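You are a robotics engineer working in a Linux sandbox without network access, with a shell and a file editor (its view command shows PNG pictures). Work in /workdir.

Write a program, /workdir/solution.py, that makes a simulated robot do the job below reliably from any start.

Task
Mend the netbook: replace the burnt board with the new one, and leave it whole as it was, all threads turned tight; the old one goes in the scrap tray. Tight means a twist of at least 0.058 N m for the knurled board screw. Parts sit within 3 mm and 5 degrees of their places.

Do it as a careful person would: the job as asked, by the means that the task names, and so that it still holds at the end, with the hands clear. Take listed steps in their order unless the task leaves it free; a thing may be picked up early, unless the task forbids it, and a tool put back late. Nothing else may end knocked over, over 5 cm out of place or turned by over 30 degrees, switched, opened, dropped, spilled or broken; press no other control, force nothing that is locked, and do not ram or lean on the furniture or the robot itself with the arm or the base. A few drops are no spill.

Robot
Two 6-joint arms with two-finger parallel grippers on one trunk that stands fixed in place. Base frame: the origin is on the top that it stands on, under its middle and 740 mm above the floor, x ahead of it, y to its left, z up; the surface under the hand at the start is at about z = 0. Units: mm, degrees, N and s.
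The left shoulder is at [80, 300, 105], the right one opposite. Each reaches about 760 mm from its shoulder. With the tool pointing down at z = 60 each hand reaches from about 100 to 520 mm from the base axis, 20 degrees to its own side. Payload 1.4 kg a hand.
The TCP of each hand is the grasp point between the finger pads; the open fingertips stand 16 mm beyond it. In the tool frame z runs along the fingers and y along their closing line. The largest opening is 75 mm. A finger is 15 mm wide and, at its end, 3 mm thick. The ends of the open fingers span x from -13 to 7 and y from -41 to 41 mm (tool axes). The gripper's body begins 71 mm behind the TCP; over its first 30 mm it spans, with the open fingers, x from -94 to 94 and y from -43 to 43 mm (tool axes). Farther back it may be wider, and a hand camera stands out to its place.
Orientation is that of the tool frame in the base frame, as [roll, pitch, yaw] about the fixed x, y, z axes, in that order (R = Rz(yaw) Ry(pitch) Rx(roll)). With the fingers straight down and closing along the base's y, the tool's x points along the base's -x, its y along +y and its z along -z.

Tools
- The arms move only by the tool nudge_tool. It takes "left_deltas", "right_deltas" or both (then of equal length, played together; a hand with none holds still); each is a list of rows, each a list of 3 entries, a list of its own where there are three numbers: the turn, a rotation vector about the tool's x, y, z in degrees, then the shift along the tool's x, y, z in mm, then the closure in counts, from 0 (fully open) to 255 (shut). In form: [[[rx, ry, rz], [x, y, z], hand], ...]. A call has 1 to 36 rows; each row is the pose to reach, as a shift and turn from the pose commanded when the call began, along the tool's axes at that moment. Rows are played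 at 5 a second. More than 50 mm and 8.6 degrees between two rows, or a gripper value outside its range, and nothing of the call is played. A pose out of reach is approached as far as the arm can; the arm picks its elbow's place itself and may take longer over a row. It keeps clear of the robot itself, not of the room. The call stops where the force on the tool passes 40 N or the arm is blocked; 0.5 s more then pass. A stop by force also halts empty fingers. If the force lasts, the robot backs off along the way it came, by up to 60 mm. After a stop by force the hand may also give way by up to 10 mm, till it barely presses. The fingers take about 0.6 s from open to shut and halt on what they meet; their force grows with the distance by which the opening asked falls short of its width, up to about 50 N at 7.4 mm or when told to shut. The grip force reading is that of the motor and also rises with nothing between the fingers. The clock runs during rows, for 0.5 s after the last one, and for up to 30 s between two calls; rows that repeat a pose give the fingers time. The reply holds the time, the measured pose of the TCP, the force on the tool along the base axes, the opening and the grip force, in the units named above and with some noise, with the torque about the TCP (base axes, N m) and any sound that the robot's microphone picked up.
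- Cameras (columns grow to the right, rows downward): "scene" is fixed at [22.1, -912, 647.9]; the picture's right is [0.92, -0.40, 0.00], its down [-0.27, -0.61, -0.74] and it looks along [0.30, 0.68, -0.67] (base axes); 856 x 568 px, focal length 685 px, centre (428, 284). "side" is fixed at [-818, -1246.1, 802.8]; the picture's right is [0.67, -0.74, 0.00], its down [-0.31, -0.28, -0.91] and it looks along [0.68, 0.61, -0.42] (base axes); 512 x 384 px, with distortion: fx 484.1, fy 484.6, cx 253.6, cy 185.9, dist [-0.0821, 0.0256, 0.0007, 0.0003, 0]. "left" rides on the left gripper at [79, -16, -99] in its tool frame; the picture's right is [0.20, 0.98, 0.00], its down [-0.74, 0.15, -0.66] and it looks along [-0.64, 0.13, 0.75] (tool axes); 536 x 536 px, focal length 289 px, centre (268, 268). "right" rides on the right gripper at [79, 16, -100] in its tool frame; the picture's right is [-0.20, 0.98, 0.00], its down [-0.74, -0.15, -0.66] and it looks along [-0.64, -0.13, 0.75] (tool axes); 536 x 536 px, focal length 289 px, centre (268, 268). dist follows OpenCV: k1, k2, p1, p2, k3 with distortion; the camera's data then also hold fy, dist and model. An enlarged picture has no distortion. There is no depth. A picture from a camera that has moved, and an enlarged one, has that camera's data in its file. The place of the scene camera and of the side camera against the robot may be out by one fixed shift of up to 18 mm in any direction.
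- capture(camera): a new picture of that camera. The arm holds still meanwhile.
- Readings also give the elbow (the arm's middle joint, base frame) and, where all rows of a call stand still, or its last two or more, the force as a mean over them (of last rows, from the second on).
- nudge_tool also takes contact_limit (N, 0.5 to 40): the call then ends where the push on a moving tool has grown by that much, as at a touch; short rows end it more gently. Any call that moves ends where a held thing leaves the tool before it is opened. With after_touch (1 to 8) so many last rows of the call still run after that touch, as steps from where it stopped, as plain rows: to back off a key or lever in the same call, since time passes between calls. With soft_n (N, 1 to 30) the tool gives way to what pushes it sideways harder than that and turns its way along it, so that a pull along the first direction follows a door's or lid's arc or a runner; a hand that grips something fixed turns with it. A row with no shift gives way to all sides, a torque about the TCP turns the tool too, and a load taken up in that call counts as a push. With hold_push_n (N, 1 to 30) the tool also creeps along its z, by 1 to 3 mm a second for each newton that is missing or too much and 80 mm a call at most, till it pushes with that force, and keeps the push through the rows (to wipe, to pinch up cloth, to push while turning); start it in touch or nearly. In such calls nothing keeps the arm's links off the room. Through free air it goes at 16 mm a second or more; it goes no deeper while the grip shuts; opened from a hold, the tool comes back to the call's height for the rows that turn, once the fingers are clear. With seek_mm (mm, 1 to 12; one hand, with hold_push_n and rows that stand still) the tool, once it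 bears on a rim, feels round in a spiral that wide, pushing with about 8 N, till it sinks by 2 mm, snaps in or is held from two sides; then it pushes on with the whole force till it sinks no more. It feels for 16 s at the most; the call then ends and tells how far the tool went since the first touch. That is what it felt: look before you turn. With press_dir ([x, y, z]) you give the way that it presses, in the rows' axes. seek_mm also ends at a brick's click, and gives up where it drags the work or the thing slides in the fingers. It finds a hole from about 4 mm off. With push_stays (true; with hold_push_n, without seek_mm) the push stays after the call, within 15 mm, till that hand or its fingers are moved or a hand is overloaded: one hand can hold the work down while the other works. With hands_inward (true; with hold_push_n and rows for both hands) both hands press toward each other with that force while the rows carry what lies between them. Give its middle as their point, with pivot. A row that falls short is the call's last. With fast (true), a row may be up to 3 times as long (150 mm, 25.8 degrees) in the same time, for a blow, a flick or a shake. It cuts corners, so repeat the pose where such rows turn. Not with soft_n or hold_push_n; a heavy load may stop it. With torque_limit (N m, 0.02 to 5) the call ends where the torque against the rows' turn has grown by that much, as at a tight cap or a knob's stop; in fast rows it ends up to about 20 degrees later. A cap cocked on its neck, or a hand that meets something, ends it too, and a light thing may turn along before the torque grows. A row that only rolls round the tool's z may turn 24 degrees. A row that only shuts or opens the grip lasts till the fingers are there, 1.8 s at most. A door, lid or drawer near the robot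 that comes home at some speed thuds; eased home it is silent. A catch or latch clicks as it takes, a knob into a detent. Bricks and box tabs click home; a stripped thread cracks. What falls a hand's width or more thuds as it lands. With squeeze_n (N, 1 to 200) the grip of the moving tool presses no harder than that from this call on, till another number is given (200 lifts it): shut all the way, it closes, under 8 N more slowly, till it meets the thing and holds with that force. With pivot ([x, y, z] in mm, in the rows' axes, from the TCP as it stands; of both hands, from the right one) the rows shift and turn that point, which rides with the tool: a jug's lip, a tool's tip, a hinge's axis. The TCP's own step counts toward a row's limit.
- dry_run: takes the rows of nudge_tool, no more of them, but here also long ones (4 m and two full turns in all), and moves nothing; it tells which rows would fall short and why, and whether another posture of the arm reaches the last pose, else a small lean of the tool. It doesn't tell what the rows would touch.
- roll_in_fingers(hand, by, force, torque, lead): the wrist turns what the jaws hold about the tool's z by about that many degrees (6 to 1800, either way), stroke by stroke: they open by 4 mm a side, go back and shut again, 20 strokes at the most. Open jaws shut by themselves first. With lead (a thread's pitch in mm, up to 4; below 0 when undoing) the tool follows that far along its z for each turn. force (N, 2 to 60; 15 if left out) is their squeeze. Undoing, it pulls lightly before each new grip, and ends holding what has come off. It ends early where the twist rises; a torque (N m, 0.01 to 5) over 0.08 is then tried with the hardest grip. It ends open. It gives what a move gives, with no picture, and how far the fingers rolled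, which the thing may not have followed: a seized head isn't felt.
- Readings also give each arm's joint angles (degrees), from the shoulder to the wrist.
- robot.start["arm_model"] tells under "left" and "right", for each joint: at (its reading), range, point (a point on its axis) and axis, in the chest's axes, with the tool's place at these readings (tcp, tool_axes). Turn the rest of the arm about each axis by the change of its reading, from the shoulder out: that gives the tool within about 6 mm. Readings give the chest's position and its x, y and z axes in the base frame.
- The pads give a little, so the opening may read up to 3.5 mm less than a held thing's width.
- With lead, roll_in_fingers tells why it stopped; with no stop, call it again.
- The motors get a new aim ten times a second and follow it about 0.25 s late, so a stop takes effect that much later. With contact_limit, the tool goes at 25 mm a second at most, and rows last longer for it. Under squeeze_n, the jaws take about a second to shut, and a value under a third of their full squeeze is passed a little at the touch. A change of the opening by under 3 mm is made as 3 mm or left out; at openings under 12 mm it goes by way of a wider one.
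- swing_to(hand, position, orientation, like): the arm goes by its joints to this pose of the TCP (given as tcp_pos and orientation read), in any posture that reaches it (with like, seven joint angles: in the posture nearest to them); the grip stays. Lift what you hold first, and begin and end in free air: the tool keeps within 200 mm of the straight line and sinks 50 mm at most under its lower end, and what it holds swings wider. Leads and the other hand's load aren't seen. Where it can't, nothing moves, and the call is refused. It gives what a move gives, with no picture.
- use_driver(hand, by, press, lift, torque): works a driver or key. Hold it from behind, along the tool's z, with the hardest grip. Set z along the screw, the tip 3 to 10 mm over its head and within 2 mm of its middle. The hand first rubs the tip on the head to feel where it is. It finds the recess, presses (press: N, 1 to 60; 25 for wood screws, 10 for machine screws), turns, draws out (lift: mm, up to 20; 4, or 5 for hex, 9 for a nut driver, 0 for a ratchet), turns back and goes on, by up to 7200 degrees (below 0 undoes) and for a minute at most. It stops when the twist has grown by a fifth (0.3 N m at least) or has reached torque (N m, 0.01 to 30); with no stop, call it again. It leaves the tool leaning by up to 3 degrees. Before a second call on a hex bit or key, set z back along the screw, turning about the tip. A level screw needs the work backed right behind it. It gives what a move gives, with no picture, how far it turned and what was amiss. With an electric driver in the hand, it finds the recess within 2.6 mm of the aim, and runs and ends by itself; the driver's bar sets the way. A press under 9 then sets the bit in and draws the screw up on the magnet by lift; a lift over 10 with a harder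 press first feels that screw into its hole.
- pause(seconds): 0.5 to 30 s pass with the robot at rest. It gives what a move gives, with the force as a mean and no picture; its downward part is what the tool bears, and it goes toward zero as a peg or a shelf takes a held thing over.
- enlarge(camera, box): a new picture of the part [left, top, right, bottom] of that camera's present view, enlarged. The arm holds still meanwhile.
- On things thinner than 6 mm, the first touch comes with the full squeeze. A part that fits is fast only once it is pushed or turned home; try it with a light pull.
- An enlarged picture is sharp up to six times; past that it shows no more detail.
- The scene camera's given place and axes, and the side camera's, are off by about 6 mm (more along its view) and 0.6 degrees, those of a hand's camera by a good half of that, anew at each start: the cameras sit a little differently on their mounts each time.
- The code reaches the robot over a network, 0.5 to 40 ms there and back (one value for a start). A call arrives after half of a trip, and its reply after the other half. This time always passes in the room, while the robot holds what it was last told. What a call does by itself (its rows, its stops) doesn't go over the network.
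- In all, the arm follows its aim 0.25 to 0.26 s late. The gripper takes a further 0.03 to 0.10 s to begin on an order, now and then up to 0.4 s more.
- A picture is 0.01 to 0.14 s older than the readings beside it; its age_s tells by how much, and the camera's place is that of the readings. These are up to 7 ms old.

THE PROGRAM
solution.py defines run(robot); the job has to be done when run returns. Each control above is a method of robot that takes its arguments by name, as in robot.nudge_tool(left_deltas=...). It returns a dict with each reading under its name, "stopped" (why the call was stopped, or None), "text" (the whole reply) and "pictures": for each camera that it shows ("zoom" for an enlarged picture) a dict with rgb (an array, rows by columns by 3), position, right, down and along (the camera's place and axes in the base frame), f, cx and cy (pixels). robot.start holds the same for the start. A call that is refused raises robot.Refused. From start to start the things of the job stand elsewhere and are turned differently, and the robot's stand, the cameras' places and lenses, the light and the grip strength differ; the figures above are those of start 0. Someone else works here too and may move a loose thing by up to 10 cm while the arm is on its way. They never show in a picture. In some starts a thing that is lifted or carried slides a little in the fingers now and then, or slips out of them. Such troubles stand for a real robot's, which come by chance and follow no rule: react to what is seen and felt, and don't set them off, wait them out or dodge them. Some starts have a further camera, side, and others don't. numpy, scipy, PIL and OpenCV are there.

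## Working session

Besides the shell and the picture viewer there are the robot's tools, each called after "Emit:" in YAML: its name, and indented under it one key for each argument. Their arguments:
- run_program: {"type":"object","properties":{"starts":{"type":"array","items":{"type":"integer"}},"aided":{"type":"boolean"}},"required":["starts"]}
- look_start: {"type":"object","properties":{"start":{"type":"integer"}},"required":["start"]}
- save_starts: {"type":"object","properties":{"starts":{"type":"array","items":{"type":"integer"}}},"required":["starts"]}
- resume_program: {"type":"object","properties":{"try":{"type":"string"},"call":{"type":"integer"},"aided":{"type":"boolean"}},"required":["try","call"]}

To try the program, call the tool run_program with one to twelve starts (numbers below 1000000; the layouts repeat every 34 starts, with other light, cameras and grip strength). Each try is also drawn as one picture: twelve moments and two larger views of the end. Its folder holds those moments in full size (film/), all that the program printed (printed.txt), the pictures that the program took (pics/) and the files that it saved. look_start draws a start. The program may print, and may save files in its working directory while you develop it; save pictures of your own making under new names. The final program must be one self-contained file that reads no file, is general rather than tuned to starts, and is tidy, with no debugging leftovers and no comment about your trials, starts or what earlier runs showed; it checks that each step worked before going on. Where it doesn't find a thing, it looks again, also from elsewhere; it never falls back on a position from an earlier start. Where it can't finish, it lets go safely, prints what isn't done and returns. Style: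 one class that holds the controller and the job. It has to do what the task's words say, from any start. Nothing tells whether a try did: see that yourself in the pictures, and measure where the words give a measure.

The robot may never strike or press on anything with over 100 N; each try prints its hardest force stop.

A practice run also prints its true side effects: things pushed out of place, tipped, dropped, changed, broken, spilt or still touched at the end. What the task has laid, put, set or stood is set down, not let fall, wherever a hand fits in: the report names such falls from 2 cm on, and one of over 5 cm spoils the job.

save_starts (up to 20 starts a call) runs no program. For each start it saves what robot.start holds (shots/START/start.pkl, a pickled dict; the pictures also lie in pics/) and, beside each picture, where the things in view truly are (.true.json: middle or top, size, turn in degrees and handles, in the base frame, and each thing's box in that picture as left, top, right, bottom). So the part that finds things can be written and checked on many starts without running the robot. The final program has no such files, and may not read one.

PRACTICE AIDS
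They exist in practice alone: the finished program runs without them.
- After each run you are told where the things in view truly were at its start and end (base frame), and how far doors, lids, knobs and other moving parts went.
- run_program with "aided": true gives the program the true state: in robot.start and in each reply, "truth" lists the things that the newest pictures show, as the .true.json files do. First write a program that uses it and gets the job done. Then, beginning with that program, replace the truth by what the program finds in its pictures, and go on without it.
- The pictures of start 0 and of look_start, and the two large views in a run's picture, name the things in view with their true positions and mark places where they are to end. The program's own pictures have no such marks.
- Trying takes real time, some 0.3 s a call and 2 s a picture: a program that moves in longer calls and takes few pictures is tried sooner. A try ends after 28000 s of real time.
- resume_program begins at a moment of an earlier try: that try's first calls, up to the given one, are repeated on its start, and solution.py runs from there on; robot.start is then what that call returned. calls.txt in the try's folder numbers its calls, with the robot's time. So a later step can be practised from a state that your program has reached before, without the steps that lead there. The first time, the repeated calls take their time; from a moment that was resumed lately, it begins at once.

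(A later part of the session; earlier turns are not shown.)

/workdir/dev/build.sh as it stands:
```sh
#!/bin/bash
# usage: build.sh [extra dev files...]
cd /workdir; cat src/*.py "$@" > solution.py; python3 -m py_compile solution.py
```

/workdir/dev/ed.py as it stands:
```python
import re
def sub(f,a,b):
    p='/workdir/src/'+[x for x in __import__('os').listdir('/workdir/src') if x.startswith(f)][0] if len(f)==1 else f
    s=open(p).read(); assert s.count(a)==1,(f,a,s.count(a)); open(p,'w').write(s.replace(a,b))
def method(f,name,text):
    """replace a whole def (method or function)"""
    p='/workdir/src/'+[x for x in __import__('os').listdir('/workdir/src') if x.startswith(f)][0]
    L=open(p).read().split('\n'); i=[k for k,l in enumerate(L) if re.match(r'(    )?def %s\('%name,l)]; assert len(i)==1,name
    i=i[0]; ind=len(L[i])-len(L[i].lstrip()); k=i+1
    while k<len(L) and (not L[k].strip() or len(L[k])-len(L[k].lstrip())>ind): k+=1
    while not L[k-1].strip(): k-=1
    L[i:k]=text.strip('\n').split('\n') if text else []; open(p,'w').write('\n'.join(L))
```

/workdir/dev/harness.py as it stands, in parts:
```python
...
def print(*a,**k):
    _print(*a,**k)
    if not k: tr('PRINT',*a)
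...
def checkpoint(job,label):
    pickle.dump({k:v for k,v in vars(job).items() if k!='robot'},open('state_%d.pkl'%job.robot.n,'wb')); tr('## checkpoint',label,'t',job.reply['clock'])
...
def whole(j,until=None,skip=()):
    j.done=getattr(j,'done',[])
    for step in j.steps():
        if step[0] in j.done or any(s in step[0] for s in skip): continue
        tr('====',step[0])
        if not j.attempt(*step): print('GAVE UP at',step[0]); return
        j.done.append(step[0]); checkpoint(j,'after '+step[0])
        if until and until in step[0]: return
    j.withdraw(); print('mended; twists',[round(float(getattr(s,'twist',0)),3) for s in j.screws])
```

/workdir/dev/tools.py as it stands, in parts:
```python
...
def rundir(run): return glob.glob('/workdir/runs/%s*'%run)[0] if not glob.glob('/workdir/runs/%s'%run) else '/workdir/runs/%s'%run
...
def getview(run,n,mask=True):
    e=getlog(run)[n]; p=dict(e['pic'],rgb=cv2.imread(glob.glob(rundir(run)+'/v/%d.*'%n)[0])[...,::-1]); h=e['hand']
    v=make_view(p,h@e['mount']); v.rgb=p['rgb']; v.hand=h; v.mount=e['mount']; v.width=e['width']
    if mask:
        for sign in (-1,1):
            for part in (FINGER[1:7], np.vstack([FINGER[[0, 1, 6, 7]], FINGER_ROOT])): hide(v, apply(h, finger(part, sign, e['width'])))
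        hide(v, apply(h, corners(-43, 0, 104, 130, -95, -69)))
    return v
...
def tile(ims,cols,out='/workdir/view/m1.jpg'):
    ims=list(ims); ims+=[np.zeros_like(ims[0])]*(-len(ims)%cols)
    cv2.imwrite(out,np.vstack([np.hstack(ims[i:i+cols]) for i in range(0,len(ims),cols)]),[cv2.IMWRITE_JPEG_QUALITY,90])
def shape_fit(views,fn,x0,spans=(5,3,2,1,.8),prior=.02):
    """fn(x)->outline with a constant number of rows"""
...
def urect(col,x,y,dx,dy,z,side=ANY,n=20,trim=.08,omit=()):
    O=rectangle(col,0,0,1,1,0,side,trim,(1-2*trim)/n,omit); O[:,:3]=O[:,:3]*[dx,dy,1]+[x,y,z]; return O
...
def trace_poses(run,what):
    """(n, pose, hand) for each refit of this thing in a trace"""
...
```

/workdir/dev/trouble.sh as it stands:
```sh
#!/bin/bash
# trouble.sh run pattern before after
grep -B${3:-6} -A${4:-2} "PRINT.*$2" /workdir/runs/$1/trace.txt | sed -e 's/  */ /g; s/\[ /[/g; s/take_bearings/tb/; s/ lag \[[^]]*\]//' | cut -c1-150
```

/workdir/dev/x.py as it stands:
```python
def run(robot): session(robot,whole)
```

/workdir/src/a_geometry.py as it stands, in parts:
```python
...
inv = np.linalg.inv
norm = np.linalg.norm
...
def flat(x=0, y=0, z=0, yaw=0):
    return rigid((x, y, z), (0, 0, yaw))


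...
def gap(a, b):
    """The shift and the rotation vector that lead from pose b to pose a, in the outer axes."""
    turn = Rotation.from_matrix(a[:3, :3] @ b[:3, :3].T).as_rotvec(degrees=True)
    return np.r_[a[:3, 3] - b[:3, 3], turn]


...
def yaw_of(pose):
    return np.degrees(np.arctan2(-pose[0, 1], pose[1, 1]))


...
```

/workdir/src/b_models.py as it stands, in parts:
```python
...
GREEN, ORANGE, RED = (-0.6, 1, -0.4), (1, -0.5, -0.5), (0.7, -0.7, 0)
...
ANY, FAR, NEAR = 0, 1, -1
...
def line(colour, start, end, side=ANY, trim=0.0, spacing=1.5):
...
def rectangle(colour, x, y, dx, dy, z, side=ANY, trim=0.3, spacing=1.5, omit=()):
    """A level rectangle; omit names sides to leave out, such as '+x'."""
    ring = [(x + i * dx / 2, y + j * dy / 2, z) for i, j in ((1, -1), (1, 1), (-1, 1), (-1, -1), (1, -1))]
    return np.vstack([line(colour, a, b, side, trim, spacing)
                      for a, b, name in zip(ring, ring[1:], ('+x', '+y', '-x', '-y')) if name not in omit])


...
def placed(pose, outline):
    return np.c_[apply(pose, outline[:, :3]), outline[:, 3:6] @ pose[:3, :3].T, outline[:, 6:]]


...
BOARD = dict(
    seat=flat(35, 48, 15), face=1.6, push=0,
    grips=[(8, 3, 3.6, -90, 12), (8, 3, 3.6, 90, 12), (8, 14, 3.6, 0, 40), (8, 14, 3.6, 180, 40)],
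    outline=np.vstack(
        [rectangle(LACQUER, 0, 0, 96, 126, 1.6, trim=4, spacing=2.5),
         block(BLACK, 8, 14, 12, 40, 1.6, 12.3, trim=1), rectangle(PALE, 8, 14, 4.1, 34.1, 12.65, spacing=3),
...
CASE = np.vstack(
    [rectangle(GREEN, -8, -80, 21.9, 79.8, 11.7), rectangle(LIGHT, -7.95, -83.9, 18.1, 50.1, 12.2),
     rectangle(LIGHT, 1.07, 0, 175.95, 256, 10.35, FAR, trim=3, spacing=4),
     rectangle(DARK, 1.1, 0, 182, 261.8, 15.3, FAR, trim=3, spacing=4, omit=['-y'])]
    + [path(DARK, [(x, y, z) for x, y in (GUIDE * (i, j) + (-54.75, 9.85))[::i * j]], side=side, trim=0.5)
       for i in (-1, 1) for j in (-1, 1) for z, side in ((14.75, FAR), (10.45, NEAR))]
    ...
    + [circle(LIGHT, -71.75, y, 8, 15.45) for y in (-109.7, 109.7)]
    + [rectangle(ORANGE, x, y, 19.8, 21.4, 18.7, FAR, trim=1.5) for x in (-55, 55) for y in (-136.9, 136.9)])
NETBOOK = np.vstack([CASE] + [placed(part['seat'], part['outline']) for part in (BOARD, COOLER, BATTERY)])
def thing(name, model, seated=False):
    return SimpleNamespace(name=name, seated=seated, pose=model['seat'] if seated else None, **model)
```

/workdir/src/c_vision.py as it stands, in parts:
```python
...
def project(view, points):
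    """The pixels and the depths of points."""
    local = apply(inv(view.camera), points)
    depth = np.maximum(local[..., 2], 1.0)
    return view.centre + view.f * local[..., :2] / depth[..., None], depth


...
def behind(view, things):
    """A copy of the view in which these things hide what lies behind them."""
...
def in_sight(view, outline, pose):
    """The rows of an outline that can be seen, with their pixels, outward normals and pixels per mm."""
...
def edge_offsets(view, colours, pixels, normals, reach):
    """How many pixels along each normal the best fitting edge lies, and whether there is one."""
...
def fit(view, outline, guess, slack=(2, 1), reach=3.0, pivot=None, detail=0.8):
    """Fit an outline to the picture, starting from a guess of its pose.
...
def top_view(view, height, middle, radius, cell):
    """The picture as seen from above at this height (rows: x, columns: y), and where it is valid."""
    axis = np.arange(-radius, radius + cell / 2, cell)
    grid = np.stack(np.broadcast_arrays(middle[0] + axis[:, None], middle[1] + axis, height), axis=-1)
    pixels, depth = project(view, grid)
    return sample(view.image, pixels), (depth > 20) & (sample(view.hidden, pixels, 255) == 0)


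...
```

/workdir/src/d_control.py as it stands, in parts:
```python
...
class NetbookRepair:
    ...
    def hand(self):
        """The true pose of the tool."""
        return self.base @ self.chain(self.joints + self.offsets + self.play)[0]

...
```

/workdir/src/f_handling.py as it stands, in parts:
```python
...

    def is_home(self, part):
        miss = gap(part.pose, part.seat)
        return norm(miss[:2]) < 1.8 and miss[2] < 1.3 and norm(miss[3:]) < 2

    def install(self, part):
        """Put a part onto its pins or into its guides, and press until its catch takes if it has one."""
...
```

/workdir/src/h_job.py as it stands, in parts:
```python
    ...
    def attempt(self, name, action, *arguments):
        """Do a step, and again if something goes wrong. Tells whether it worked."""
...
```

View /workdir/view/m1.jpg

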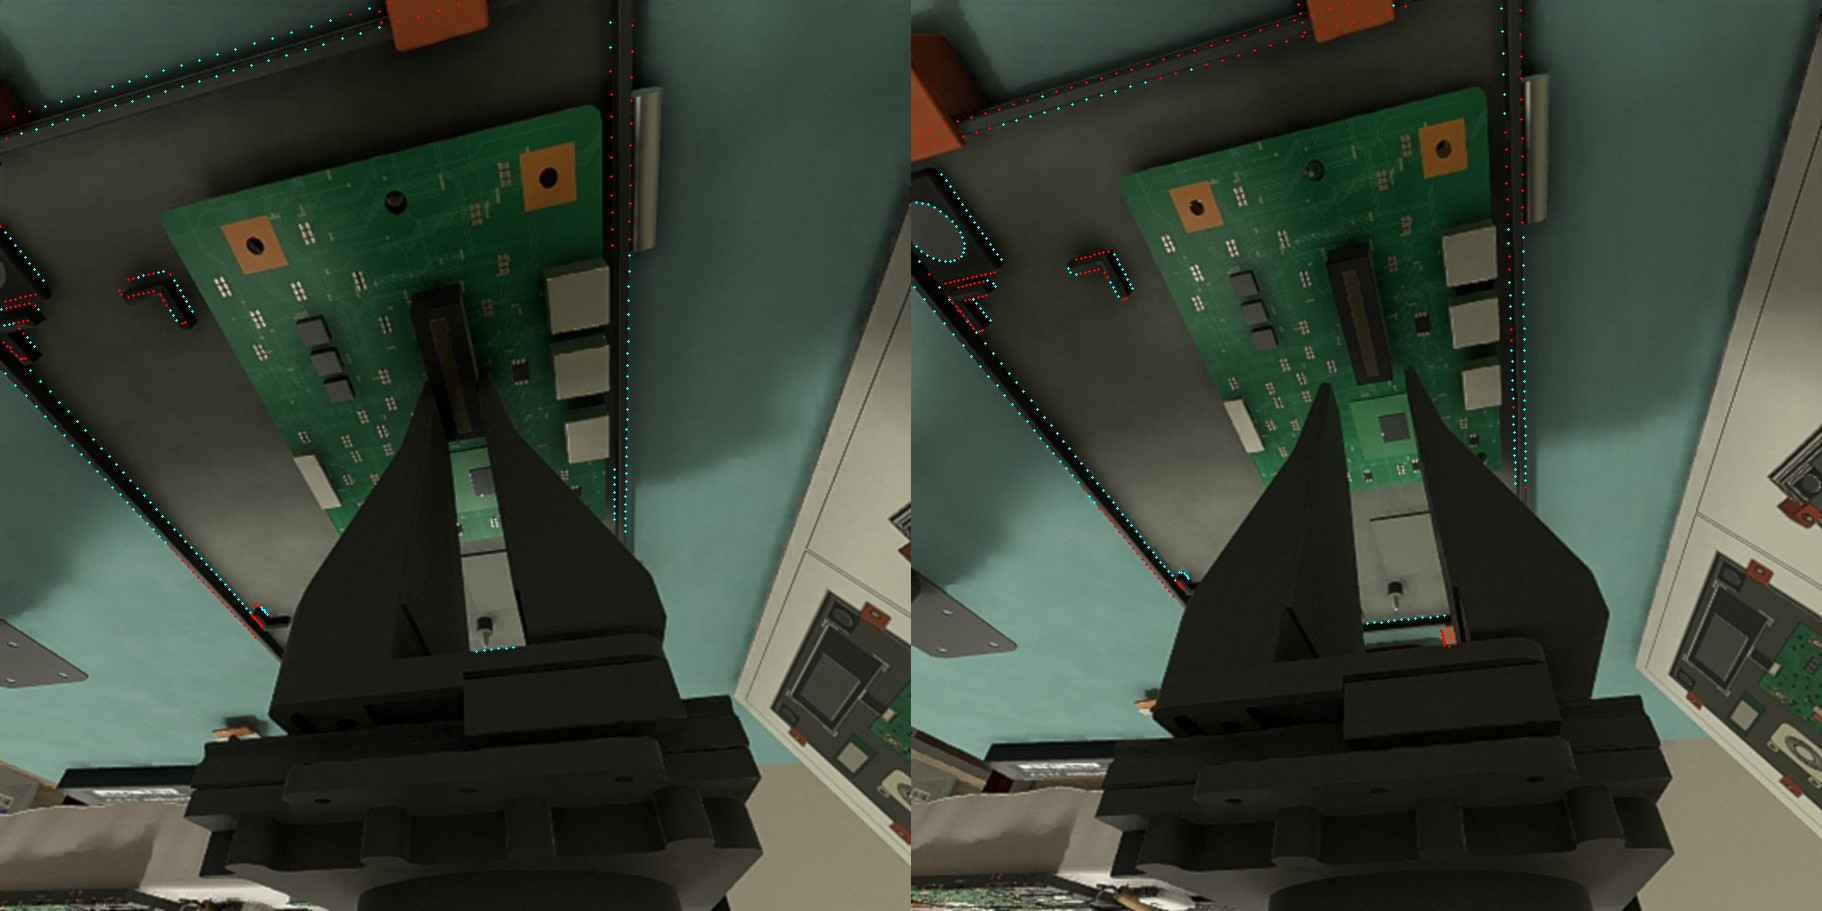

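```bash
cd /workdir; cat >> dev/tools.py <<'E'
def good_views(run,least=500,lo=0,hi=9999,step=1):
    """views of the netbook with their camera corrected"""
    out=[]; last=None
    for l in open(rundir(run)+'/trace.txt'):
        m=re.match(r'(\d+) +take_bearings (\d+)/\S+ \[.* at \[(.*)\]',l)
        if m and int(m[2])>least and lo<=int(m[1])<=hi:
            p=np.array(m[3].split(),float)
            if last is None or norm(p-last)>12:
                last=p; v=getview(run,int(m[1])); f=fit(v,np.vstack([CASE,placed(BOARD['seat'],BOARD['outline'])]),np.eye(4),(4,2),6,v.hand[:3,3]); v.camera=inv(f.pose)@v.camera; v.n=int(m[1])
                if f.share>.55: out.append(v)
    return out[::step]
E
cat > /tmp/a.py <<'E'
exec(open('/workdir/dev/tools.py').read())
V=good_views('022_start125',250,0,380); ims=[]
for v in V:
    im,ok=top_view(v,12,(75,105),50,.25)
    if ok[270:300,20:180].mean()>.8:
        im=np.clip(im[...,::-1]*1.3,0,255).astype(np.uint8); print(v.n,v.camera[:3,3])
        for g in range(0,400,40): im[g+20,:6]=im[:6,g+20]=255
        ims.append(im)
tile(ims[:8],4)
E
python3 /tmp/a.py
```

```text
6 [-64.97  70.06 230.88]
12 [-65.4  -78.46 174.71]
14 [-20.65 -16.81 204.  ]
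57 [-29.47 -41.42 167.31]
59 [-30.73 -42.08 149.78]
86 [ 21.13 175.94 156.96]
89 [ 21.43 175.87 137.41]
170 [ 93.35 175.18 157.43]
175 [ 95.46 173.52 138.27]
349 [ 59.57 127.01 169.57]
351 [ 61.12 127.   153.1 ]
353 [ 60.4  127.73 138.2 ]
```

View /workdir/view/m1.jpg

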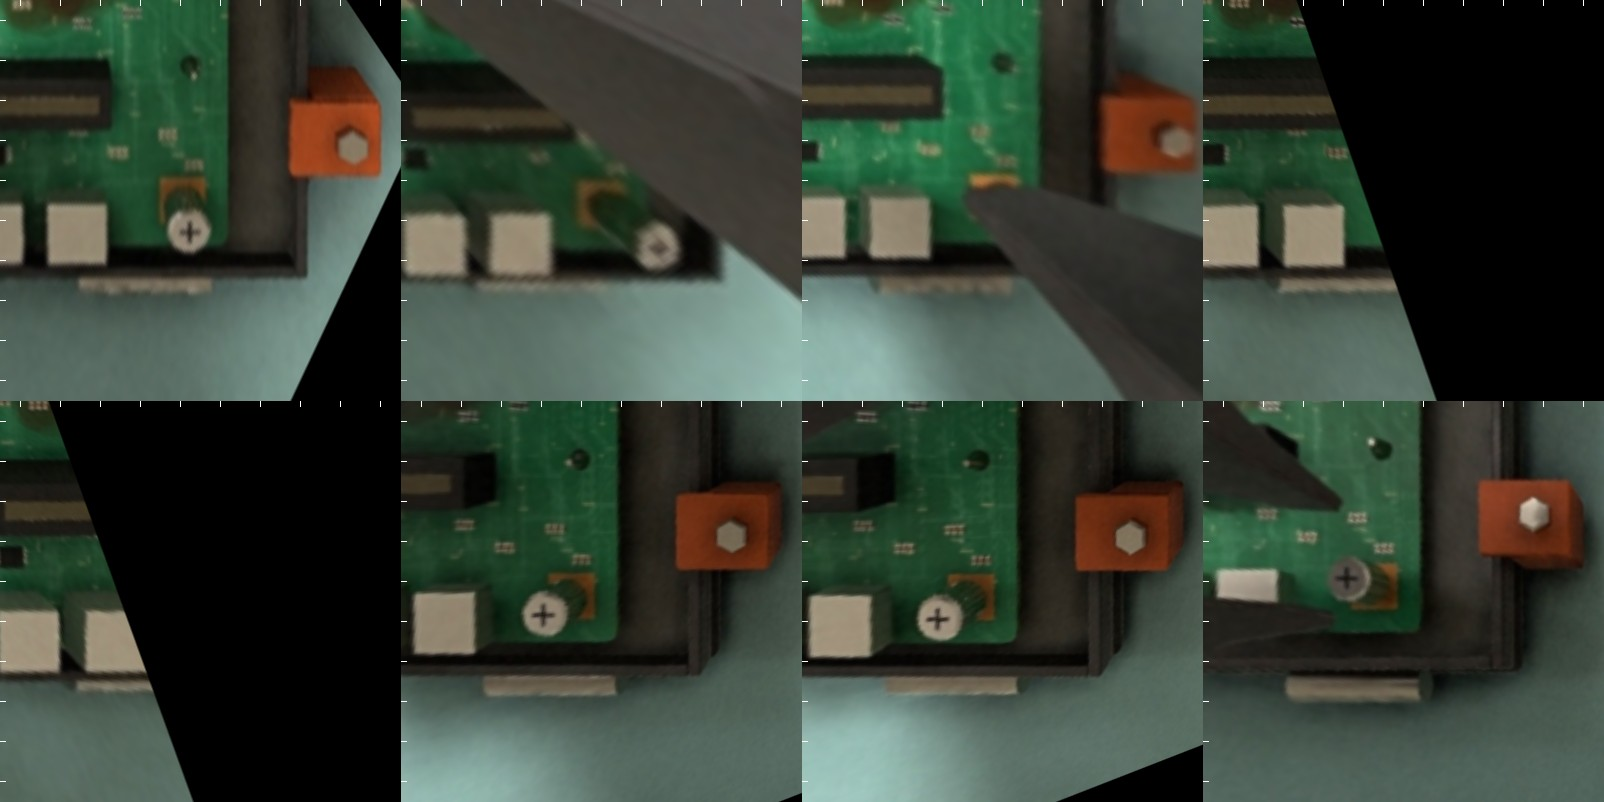

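```bash
cd /workdir; cat > /tmp/a.py <<'E'
exec(open('/workdir/dev/tools.py').read())
# measure the clamps with cameras that are fixed by the other features
rest=CASE[(CASE[:,6]!=1)&~((CASE[:,1]>127)&(abs(CASE[:,3])>.9))]
V=[]
for s in (104,105,109,110,112,125):
    for v in good_views('022_start%d'%s,300,0,330):
        f=fit(v,np.vstack([rest,placed(BOARD['seat'],BOARD['outline'])]),np.eye(4),(2,1),2,v.hand[:3,3]); v.camera=inv(f.pose)@v.camera; V.append(v)
print(len(V))
def fn(p):
    O=[]
    for sx in (-1,1):
        for sy in (-1,1):
            O+=[urect(ORANGE,sx*p[0],sy*p[1],p[2],p[3],p[4],FAR),urect(ORANGE,sx*p[0],sy*p[1],p[2],p[3],p[5],NEAR,omit=['+x','-x','+y' if sy>0 else '-y'])]
    return np.vstack(O)
print(shape_fit(V,fn,[55,136.9,19.8,21.4,18.7,15.5],(2,1,.8)))
for v in V:
    if 100<v.camera[1,3]<190 and v.camera[2,3]<175:
        O=line(ORANGE,(48,126.2,18),(62,126.2,18)); rows,px,n,sc=in_sight(v,O,np.eye(4))
        if len(rows)>5: off,ok=edge_offsets(v,rows[:,6:9],px,n,2*sc); print(v.camera[:3,3].round(),'%.2f'%(126.2-np.median(off/sc)),end='; ')
E
python3 /tmp/a.py | cut -c1-1200
```

```text
97
(array([ 54.94, 136.82,  19.78,  21.86,  18.69,  18.35]), 6589, 0.1364818501730667)
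[ 33. 180. 155.] 125.63; [ 31. 183. 137.] 125.64; [104. 180. 155.] 125.79; [ 48. 165. 154.] 125.73; [ 49. 167. 133.] 125.71; [117. 165. 153.] 125.74; [ 12. 177. 155.] 125.59; [ 12. 177. 135.] 125.81; [ 85. 176. 152.] 125.85; [ 87. 175. 136.] 125.84; [ 40. 179. 154.] 125.70; [ 42. 178. 137.] 125.66; [115. 177. 155.] 125.69; [115. 175. 136.] 125.91; [ 22. 176. 152.] 125.57; [ 23. 178. 132.] 125.67; [ 94. 177. 150.] 125.95; [ 21. 176. 157.] 125.75; [ 21. 176. 137.] 125.79; [ 93. 175. 157.] 126.04; 
```

```bash
cd /workdir; cat > /tmp/e.py <<'E'
exec(open('/workdir/dev/ed.py').read())
sub('b',"10.35, FAR, trim=3, spacing=4)","10.35, FAR, trim=3, spacing=4, omit=['+y'])")
sub('b',"spacing=4, omit=['-y'])]","spacing=4, omit=['-y', '+y'])]")
sub('b',"""    + [rectangle(ORANGE, x, y, 19.8, 21.4, 18.7, FAR, trim=1.5) for x in (-55, 55) for y in (-136.9, 136.9)])""",
"""    + [rectangle(ORANGE, x, y, 19.8, 22, 18.7, FAR, trim=1.5, omit=[inner])
       for x in (-55, 55) for y, inner in ((-136.8, '+y'), (136.8, '-y'))]
    + [line(ORANGE, (x - 8 * j, 125.8 * j, 18.4), (x + 8 * j, 125.8 * j, 18.4), spacing=0.5)
       for x in (-55, 55) for j in (-1, 1)])""")
E
python3 /tmp/e.py; cat > /tmp/a.py <<'E'
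exec(open('/workdir/dev/tools.py').read())
ims=[]
for s in (109,104,105,110,112,125):
  run='022_start%d'%s; k=0
  for n,T,first in trace_poses(run,'new board'):
    if norm(T[:3,3]-[35,48,15])>4: continue
    v=getview(run,n); b=thing('b',BOARD); b.pose=fit(v,b.outline,T,(3,1.5),5).pose; v=behind(v,[b]); p=v.hand[:3,3]
    f0=fit(v,CASE,np.eye(4),(1.5,.7),4,p)
    F=[fit(v,CASE,flat(x,y),(1.5,.7),r,p) for x in (-1.5,0,1.5) for y in (-1.5,0,1.5) for r in (1.5,2.5)]; f=max(F,key=lambda f:f.count)
    print(s,n,f0.count,'%.2f'%f0.share,gap(inv(f0.pose)@b.pose,b.seat),'|',f.count,gap(inv(f.pose)@b.pose,b.seat)[:3])
E
python3 /tmp/a.py
```

```text
109 606 182 0.68 [-0.22 -0.56  0.6   0.01  0.38 -0.63] | 187 [-0.29 -0.56  0.74]
109 610 262 0.68 [ 0.03 -0.4   0.27  0.27 -0.17 -0.6 ] | 262 [ 0.02 -0.4   0.27]
109 615 528 0.74 [-0.09 -0.41  0.19  0.14 -0.24 -0.62] | 540 [-0.13 -0.42  0.17]
109 617 378 0.76 [-0.26 -0.49  0.16  0.13 -0.34 -0.61] | 380 [-0.25 -0.49  0.15]
109 619 160 0.67 [-0.29 -0.65 -0.06 -0.11 -0.05 -0.59] | 162 [-0.26 -0.66 -0.16]
109 621 155 0.63 [-0.28 -0.59  0.27 -0.09 -0.24 -0.54] | 159 [-0.32 -0.59  0.35]
109 644 180 0.68 [-0.59  0.37  0.32 -0.05  0.   -0.24] | 185 [-0.62  0.35  0.33]
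109 658 182 0.70 [-0.1   0.27  0.27  0.01 -0.12  0.17] | 182 [-0.09  0.27  0.24]
109 662 264 0.67 [ 0.74  0.46  0.12  0.17 -0.15 -0.08] | 265 [0.74 0.46 0.12]
109 1098 522 0.75 [ 0.21  0.11  0.43 -0.17 -1.61  0.48] | 525 [0.22 0.1  0.42]
104 441 171 0.58 [-0.32  1.53  0.55  0.23 -1.03 -0.28] | 178 [ 1.42  1.27 -0.97]
104 445 223 0.65 [-0.2   0.43  0.76  0.01 -0.82 -0.24] | 224 [-0.21  0.47  0.76]
104 1002 530 0.74 [ 0.46 -0.42  0.6   0.3  -1.45  0.16] | 532 [ 0.46 -0.38  0.59]
105 421 185 0.73 [-0.52  0.47 -0.03  0.07 -0.11 -0.07] | 185 [-0.51  0.47 -0.05]
105 425 273 0.73 [-0.35  0.58  0.29  0.22 -0.23 -0.11] | 274 [-0.35  0.59  0.28]
105 841 539 0.75 [-0.22  0.18 -0.09  0.16 -0.34 -0.18] | 545 [-0.21  0.11 -0.08]
110 416 232 0.70 [ 0.29  0.27  0.01 -0.   -0.12 -0.14] | 239 [0.11 0.29 0.38]
110 420 319 0.73 [ 0.47  0.42  0.23  0.08 -0.21 -0.07] | 319 [0.47 0.43 0.27]
110 860 544 0.76 [ 0.42  0.13  0.29  0.31 -0.43 -0.23] | 547 [0.39 0.23 0.28]
112 443 187 0.72 [ 0.69  0.54  0.3   0.11 -0.16 -0.02] | 187 [0.7  0.54 0.28]
112 447 266 0.71 [ 0.85  0.55  0.2   0.29 -0.15 -0.07] | 267 [0.85 0.56 0.2 ]
125 403 177 0.62 [ 0.11  0.16  0.01  0.32 -0.45  0.26] | 177 [0.1  0.17 0.01]
125 407 237 0.71 [-0.11 -0.31  0.47  0.11 -0.68 -0.03] | 238 [-0.11 -0.33  0.47]
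125 845 539 0.77 [ 0.45 -0.79  0.55  0.26 -1.22  0.12] | 540 [ 0.44 -0.78  0.55]
```

```bash
cd /workdir; cat > /tmp/a.py <<'E'
exec(open('/workdir/dev/tools.py').read())
for s,n in ((109,606),(104,441),(105,421),(110,416),(112,443),(125,403)):
    v=getview('022_start%d'%s,n); print(s,v.f,yaw_of(v.hand).round(),v.camera[:3,3],project(v,np.array([[55,125.8,18.4]]))[0])
E
python3 /tmp/a.py; dev/trouble.sh 022_start109 "cooler" 7 6;  dev/trouble.sh 022_start125 "cooler" 7 6; grep -h "!!" runs/022*/trace.txt | cut -d' ' -f3- | sed 's/row [0-9]*//' | cut -c1-80 | sort | uniq -c
```

```text
109 288.9 -90.0 [ 56.89 128.08 133.69] [[262.55  23.79]]
104 288.9 90.0 [ 23.81 -60.77 110.38] [[270.   307.91]]
105 288.9 -90.0 [ 60.95 129.07 131.5 ] [[248.49  32.55]]
110 288.9 -90.0 [ 59.1  137.44 134.4 ] [[259.65  66.31]]
112 288.9 -90.0 [ 61.43 129.51 133.75] [[249.19  38.64]]
125 288.9 90.0 [ 23.14 -26.21 134.66] [[267.59 326.64]]
1006 refit cooler 297/0.89 [0.03 -0.05 0.65 -0.11 0.04 0.04] at [-172. -299.21 2.12 0.75 5.72]
1006 line_up calls 5 [-0.03 -0.29 1.47 -0.18 -0.01 0.04]
1007 hold cooler 51.3 32.0
1009 refit cooler 255/0.88 [0.46 0.46 -0.03 0.04 -0.06 0.1 ] at [-169.13 -300.57 14.12 0.73 5.92]
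1010 !! None stopped in row 10 (right hand): the held thing left the tool; the commanded pose is now the measured one
1010 ?? ['stopped in row 10 (right hand): the held thing left the tool; the commanded pose is now the measured one']
1010 travel FAILED the cooler slipped out of the fingers []
1010 PRINT Trouble in fitting the cooler: the cooler slipped out of the fingers.
1012 travel [-24.65 -219.44 110. 0. -37.36] miss [-0.28 -0.21 0.45] F [-4.3, 2.7, -1.7]
1014 spot cooler True 295/0.90 206/0.61 205/0.60 295/0.90 206/0.61 119/0.35 [-75.62 -254.86 12.49 9.69 7.47]
1015 travel [-69.03 -262.39 110. 0. -48.79] miss [0.8 -1.4 1.78] F [-2.3, 2.5, -1.6]
1016 spot cooler True 121/0.36 201/0.64 119/0.35 262/0.89 134/0.41 262/0.89 [-74.79 -254.51 12.7 9.17 7.61]
1017 travel [-70.75 -255.91 62.37 9.17 7.61] miss [0.91 -1.14 -0.61] F [-0.6, 0.1, 2.3]
1018 refit cooler 301/0.89 [-1.23 0.85 0.42 0.19 0.36 0.26] at [-76.02 -253.66 13.12 9.57 7.83]
759 refit cooler 308/0.92 [-0.32 -0.3 0.59 -0.12 0.09 -0.02] at [-76.79 -329.99 4.34 1.28 5.95]
759 line_up calls 3 [-0.63 0.41 1.94 -0.16 -0.03 -0.21]
760 hold cooler 51.4 30.8
762 refit cooler 264/0.90 [0.74 -0.99 0.05 -0.04 -0.1 0.36] at [-72.19 -332.73 15.17 1.3 6.61]
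763 !! None stopped in row 6 (right hand): the held thing left the tool; the commanded pose is now the measured one
763 ?? ['stopped in row 6 (right hand): the held thing left the tool; the commanded pose is now the measured one']
763 travel FAILED the cooler slipped out of the fingers []
763 PRINT Trouble in fitting the cooler: the cooler slipped out of the fingers.
765 travel [-9.42 -278.65 110. 0. -56.16] miss [0.83 2.23 0.59] F [-2.7, 4.3, -1.5]
767 spot cooler True 299/0.88 189/0.56 133/0.40 299/0.88 133/0.39 130/0.39 [-55.74 -325.91 3.95 1.58 7.64]
768 travel [-51.69 -335.05 110. 0. -66.1 ] miss [1.96 1.28 1.29] F [0.4, -0.6, 1.9]
769 spot cooler True 254/0.96 196/0.58 125/0.37 196/0.58 123/0.36 254/0.96 [-55.52 -325.46 4.23 1.34 7.63]
770 travel [-53.62 -324.87 54.31 1.34 7.63] miss [0.8 -0.78 0.37] F [0.6, -1.6, 1.5]
771 refit cooler 311/0.91 [0.23 -0.21 -0.5 -0.12 -0.55 0.2 ] at [-55.28 -325.67 3.74 1.29 7.82]
      2 None stopped in  (right hand): the held thing left the tool; the commanded pose 
     21 None stopped in  (right hand): the torque grew by the amount asked; the commande
     18 pop None
     18 snap None
```

```bash
cd /workdir; cat > /tmp/e.py <<'E'
exec(open('/workdir/dev/ed.py').read())
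sub('b',"(8, 3, 3.6, -90, 12), (8, 3, 3.6, 90, 12)","(8, 13, 3.6, -90, 12), (8, 8, 3.6, 90, 12)")
method('f','is_home','''
    def is_home(self, part):
        miss = gap(part.pose, part.seat)
        return norm(miss[:2]) < 2.3 and miss[2] < (2.2 if part.push else 1.4) and norm(miss[3:]) < 3
''')
sub('/workdir/dev/harness.py',"print('GAVE UP at',step[0]); return","print('GAVE UP at',step[0]); checkpoint(j,'gave up'); j.attempt('withdrawing',j.withdraw); return")
E
python3 /tmp/e.py; dev/build.sh dev/harness.py dev/x.py
```

```text
(no output)
```

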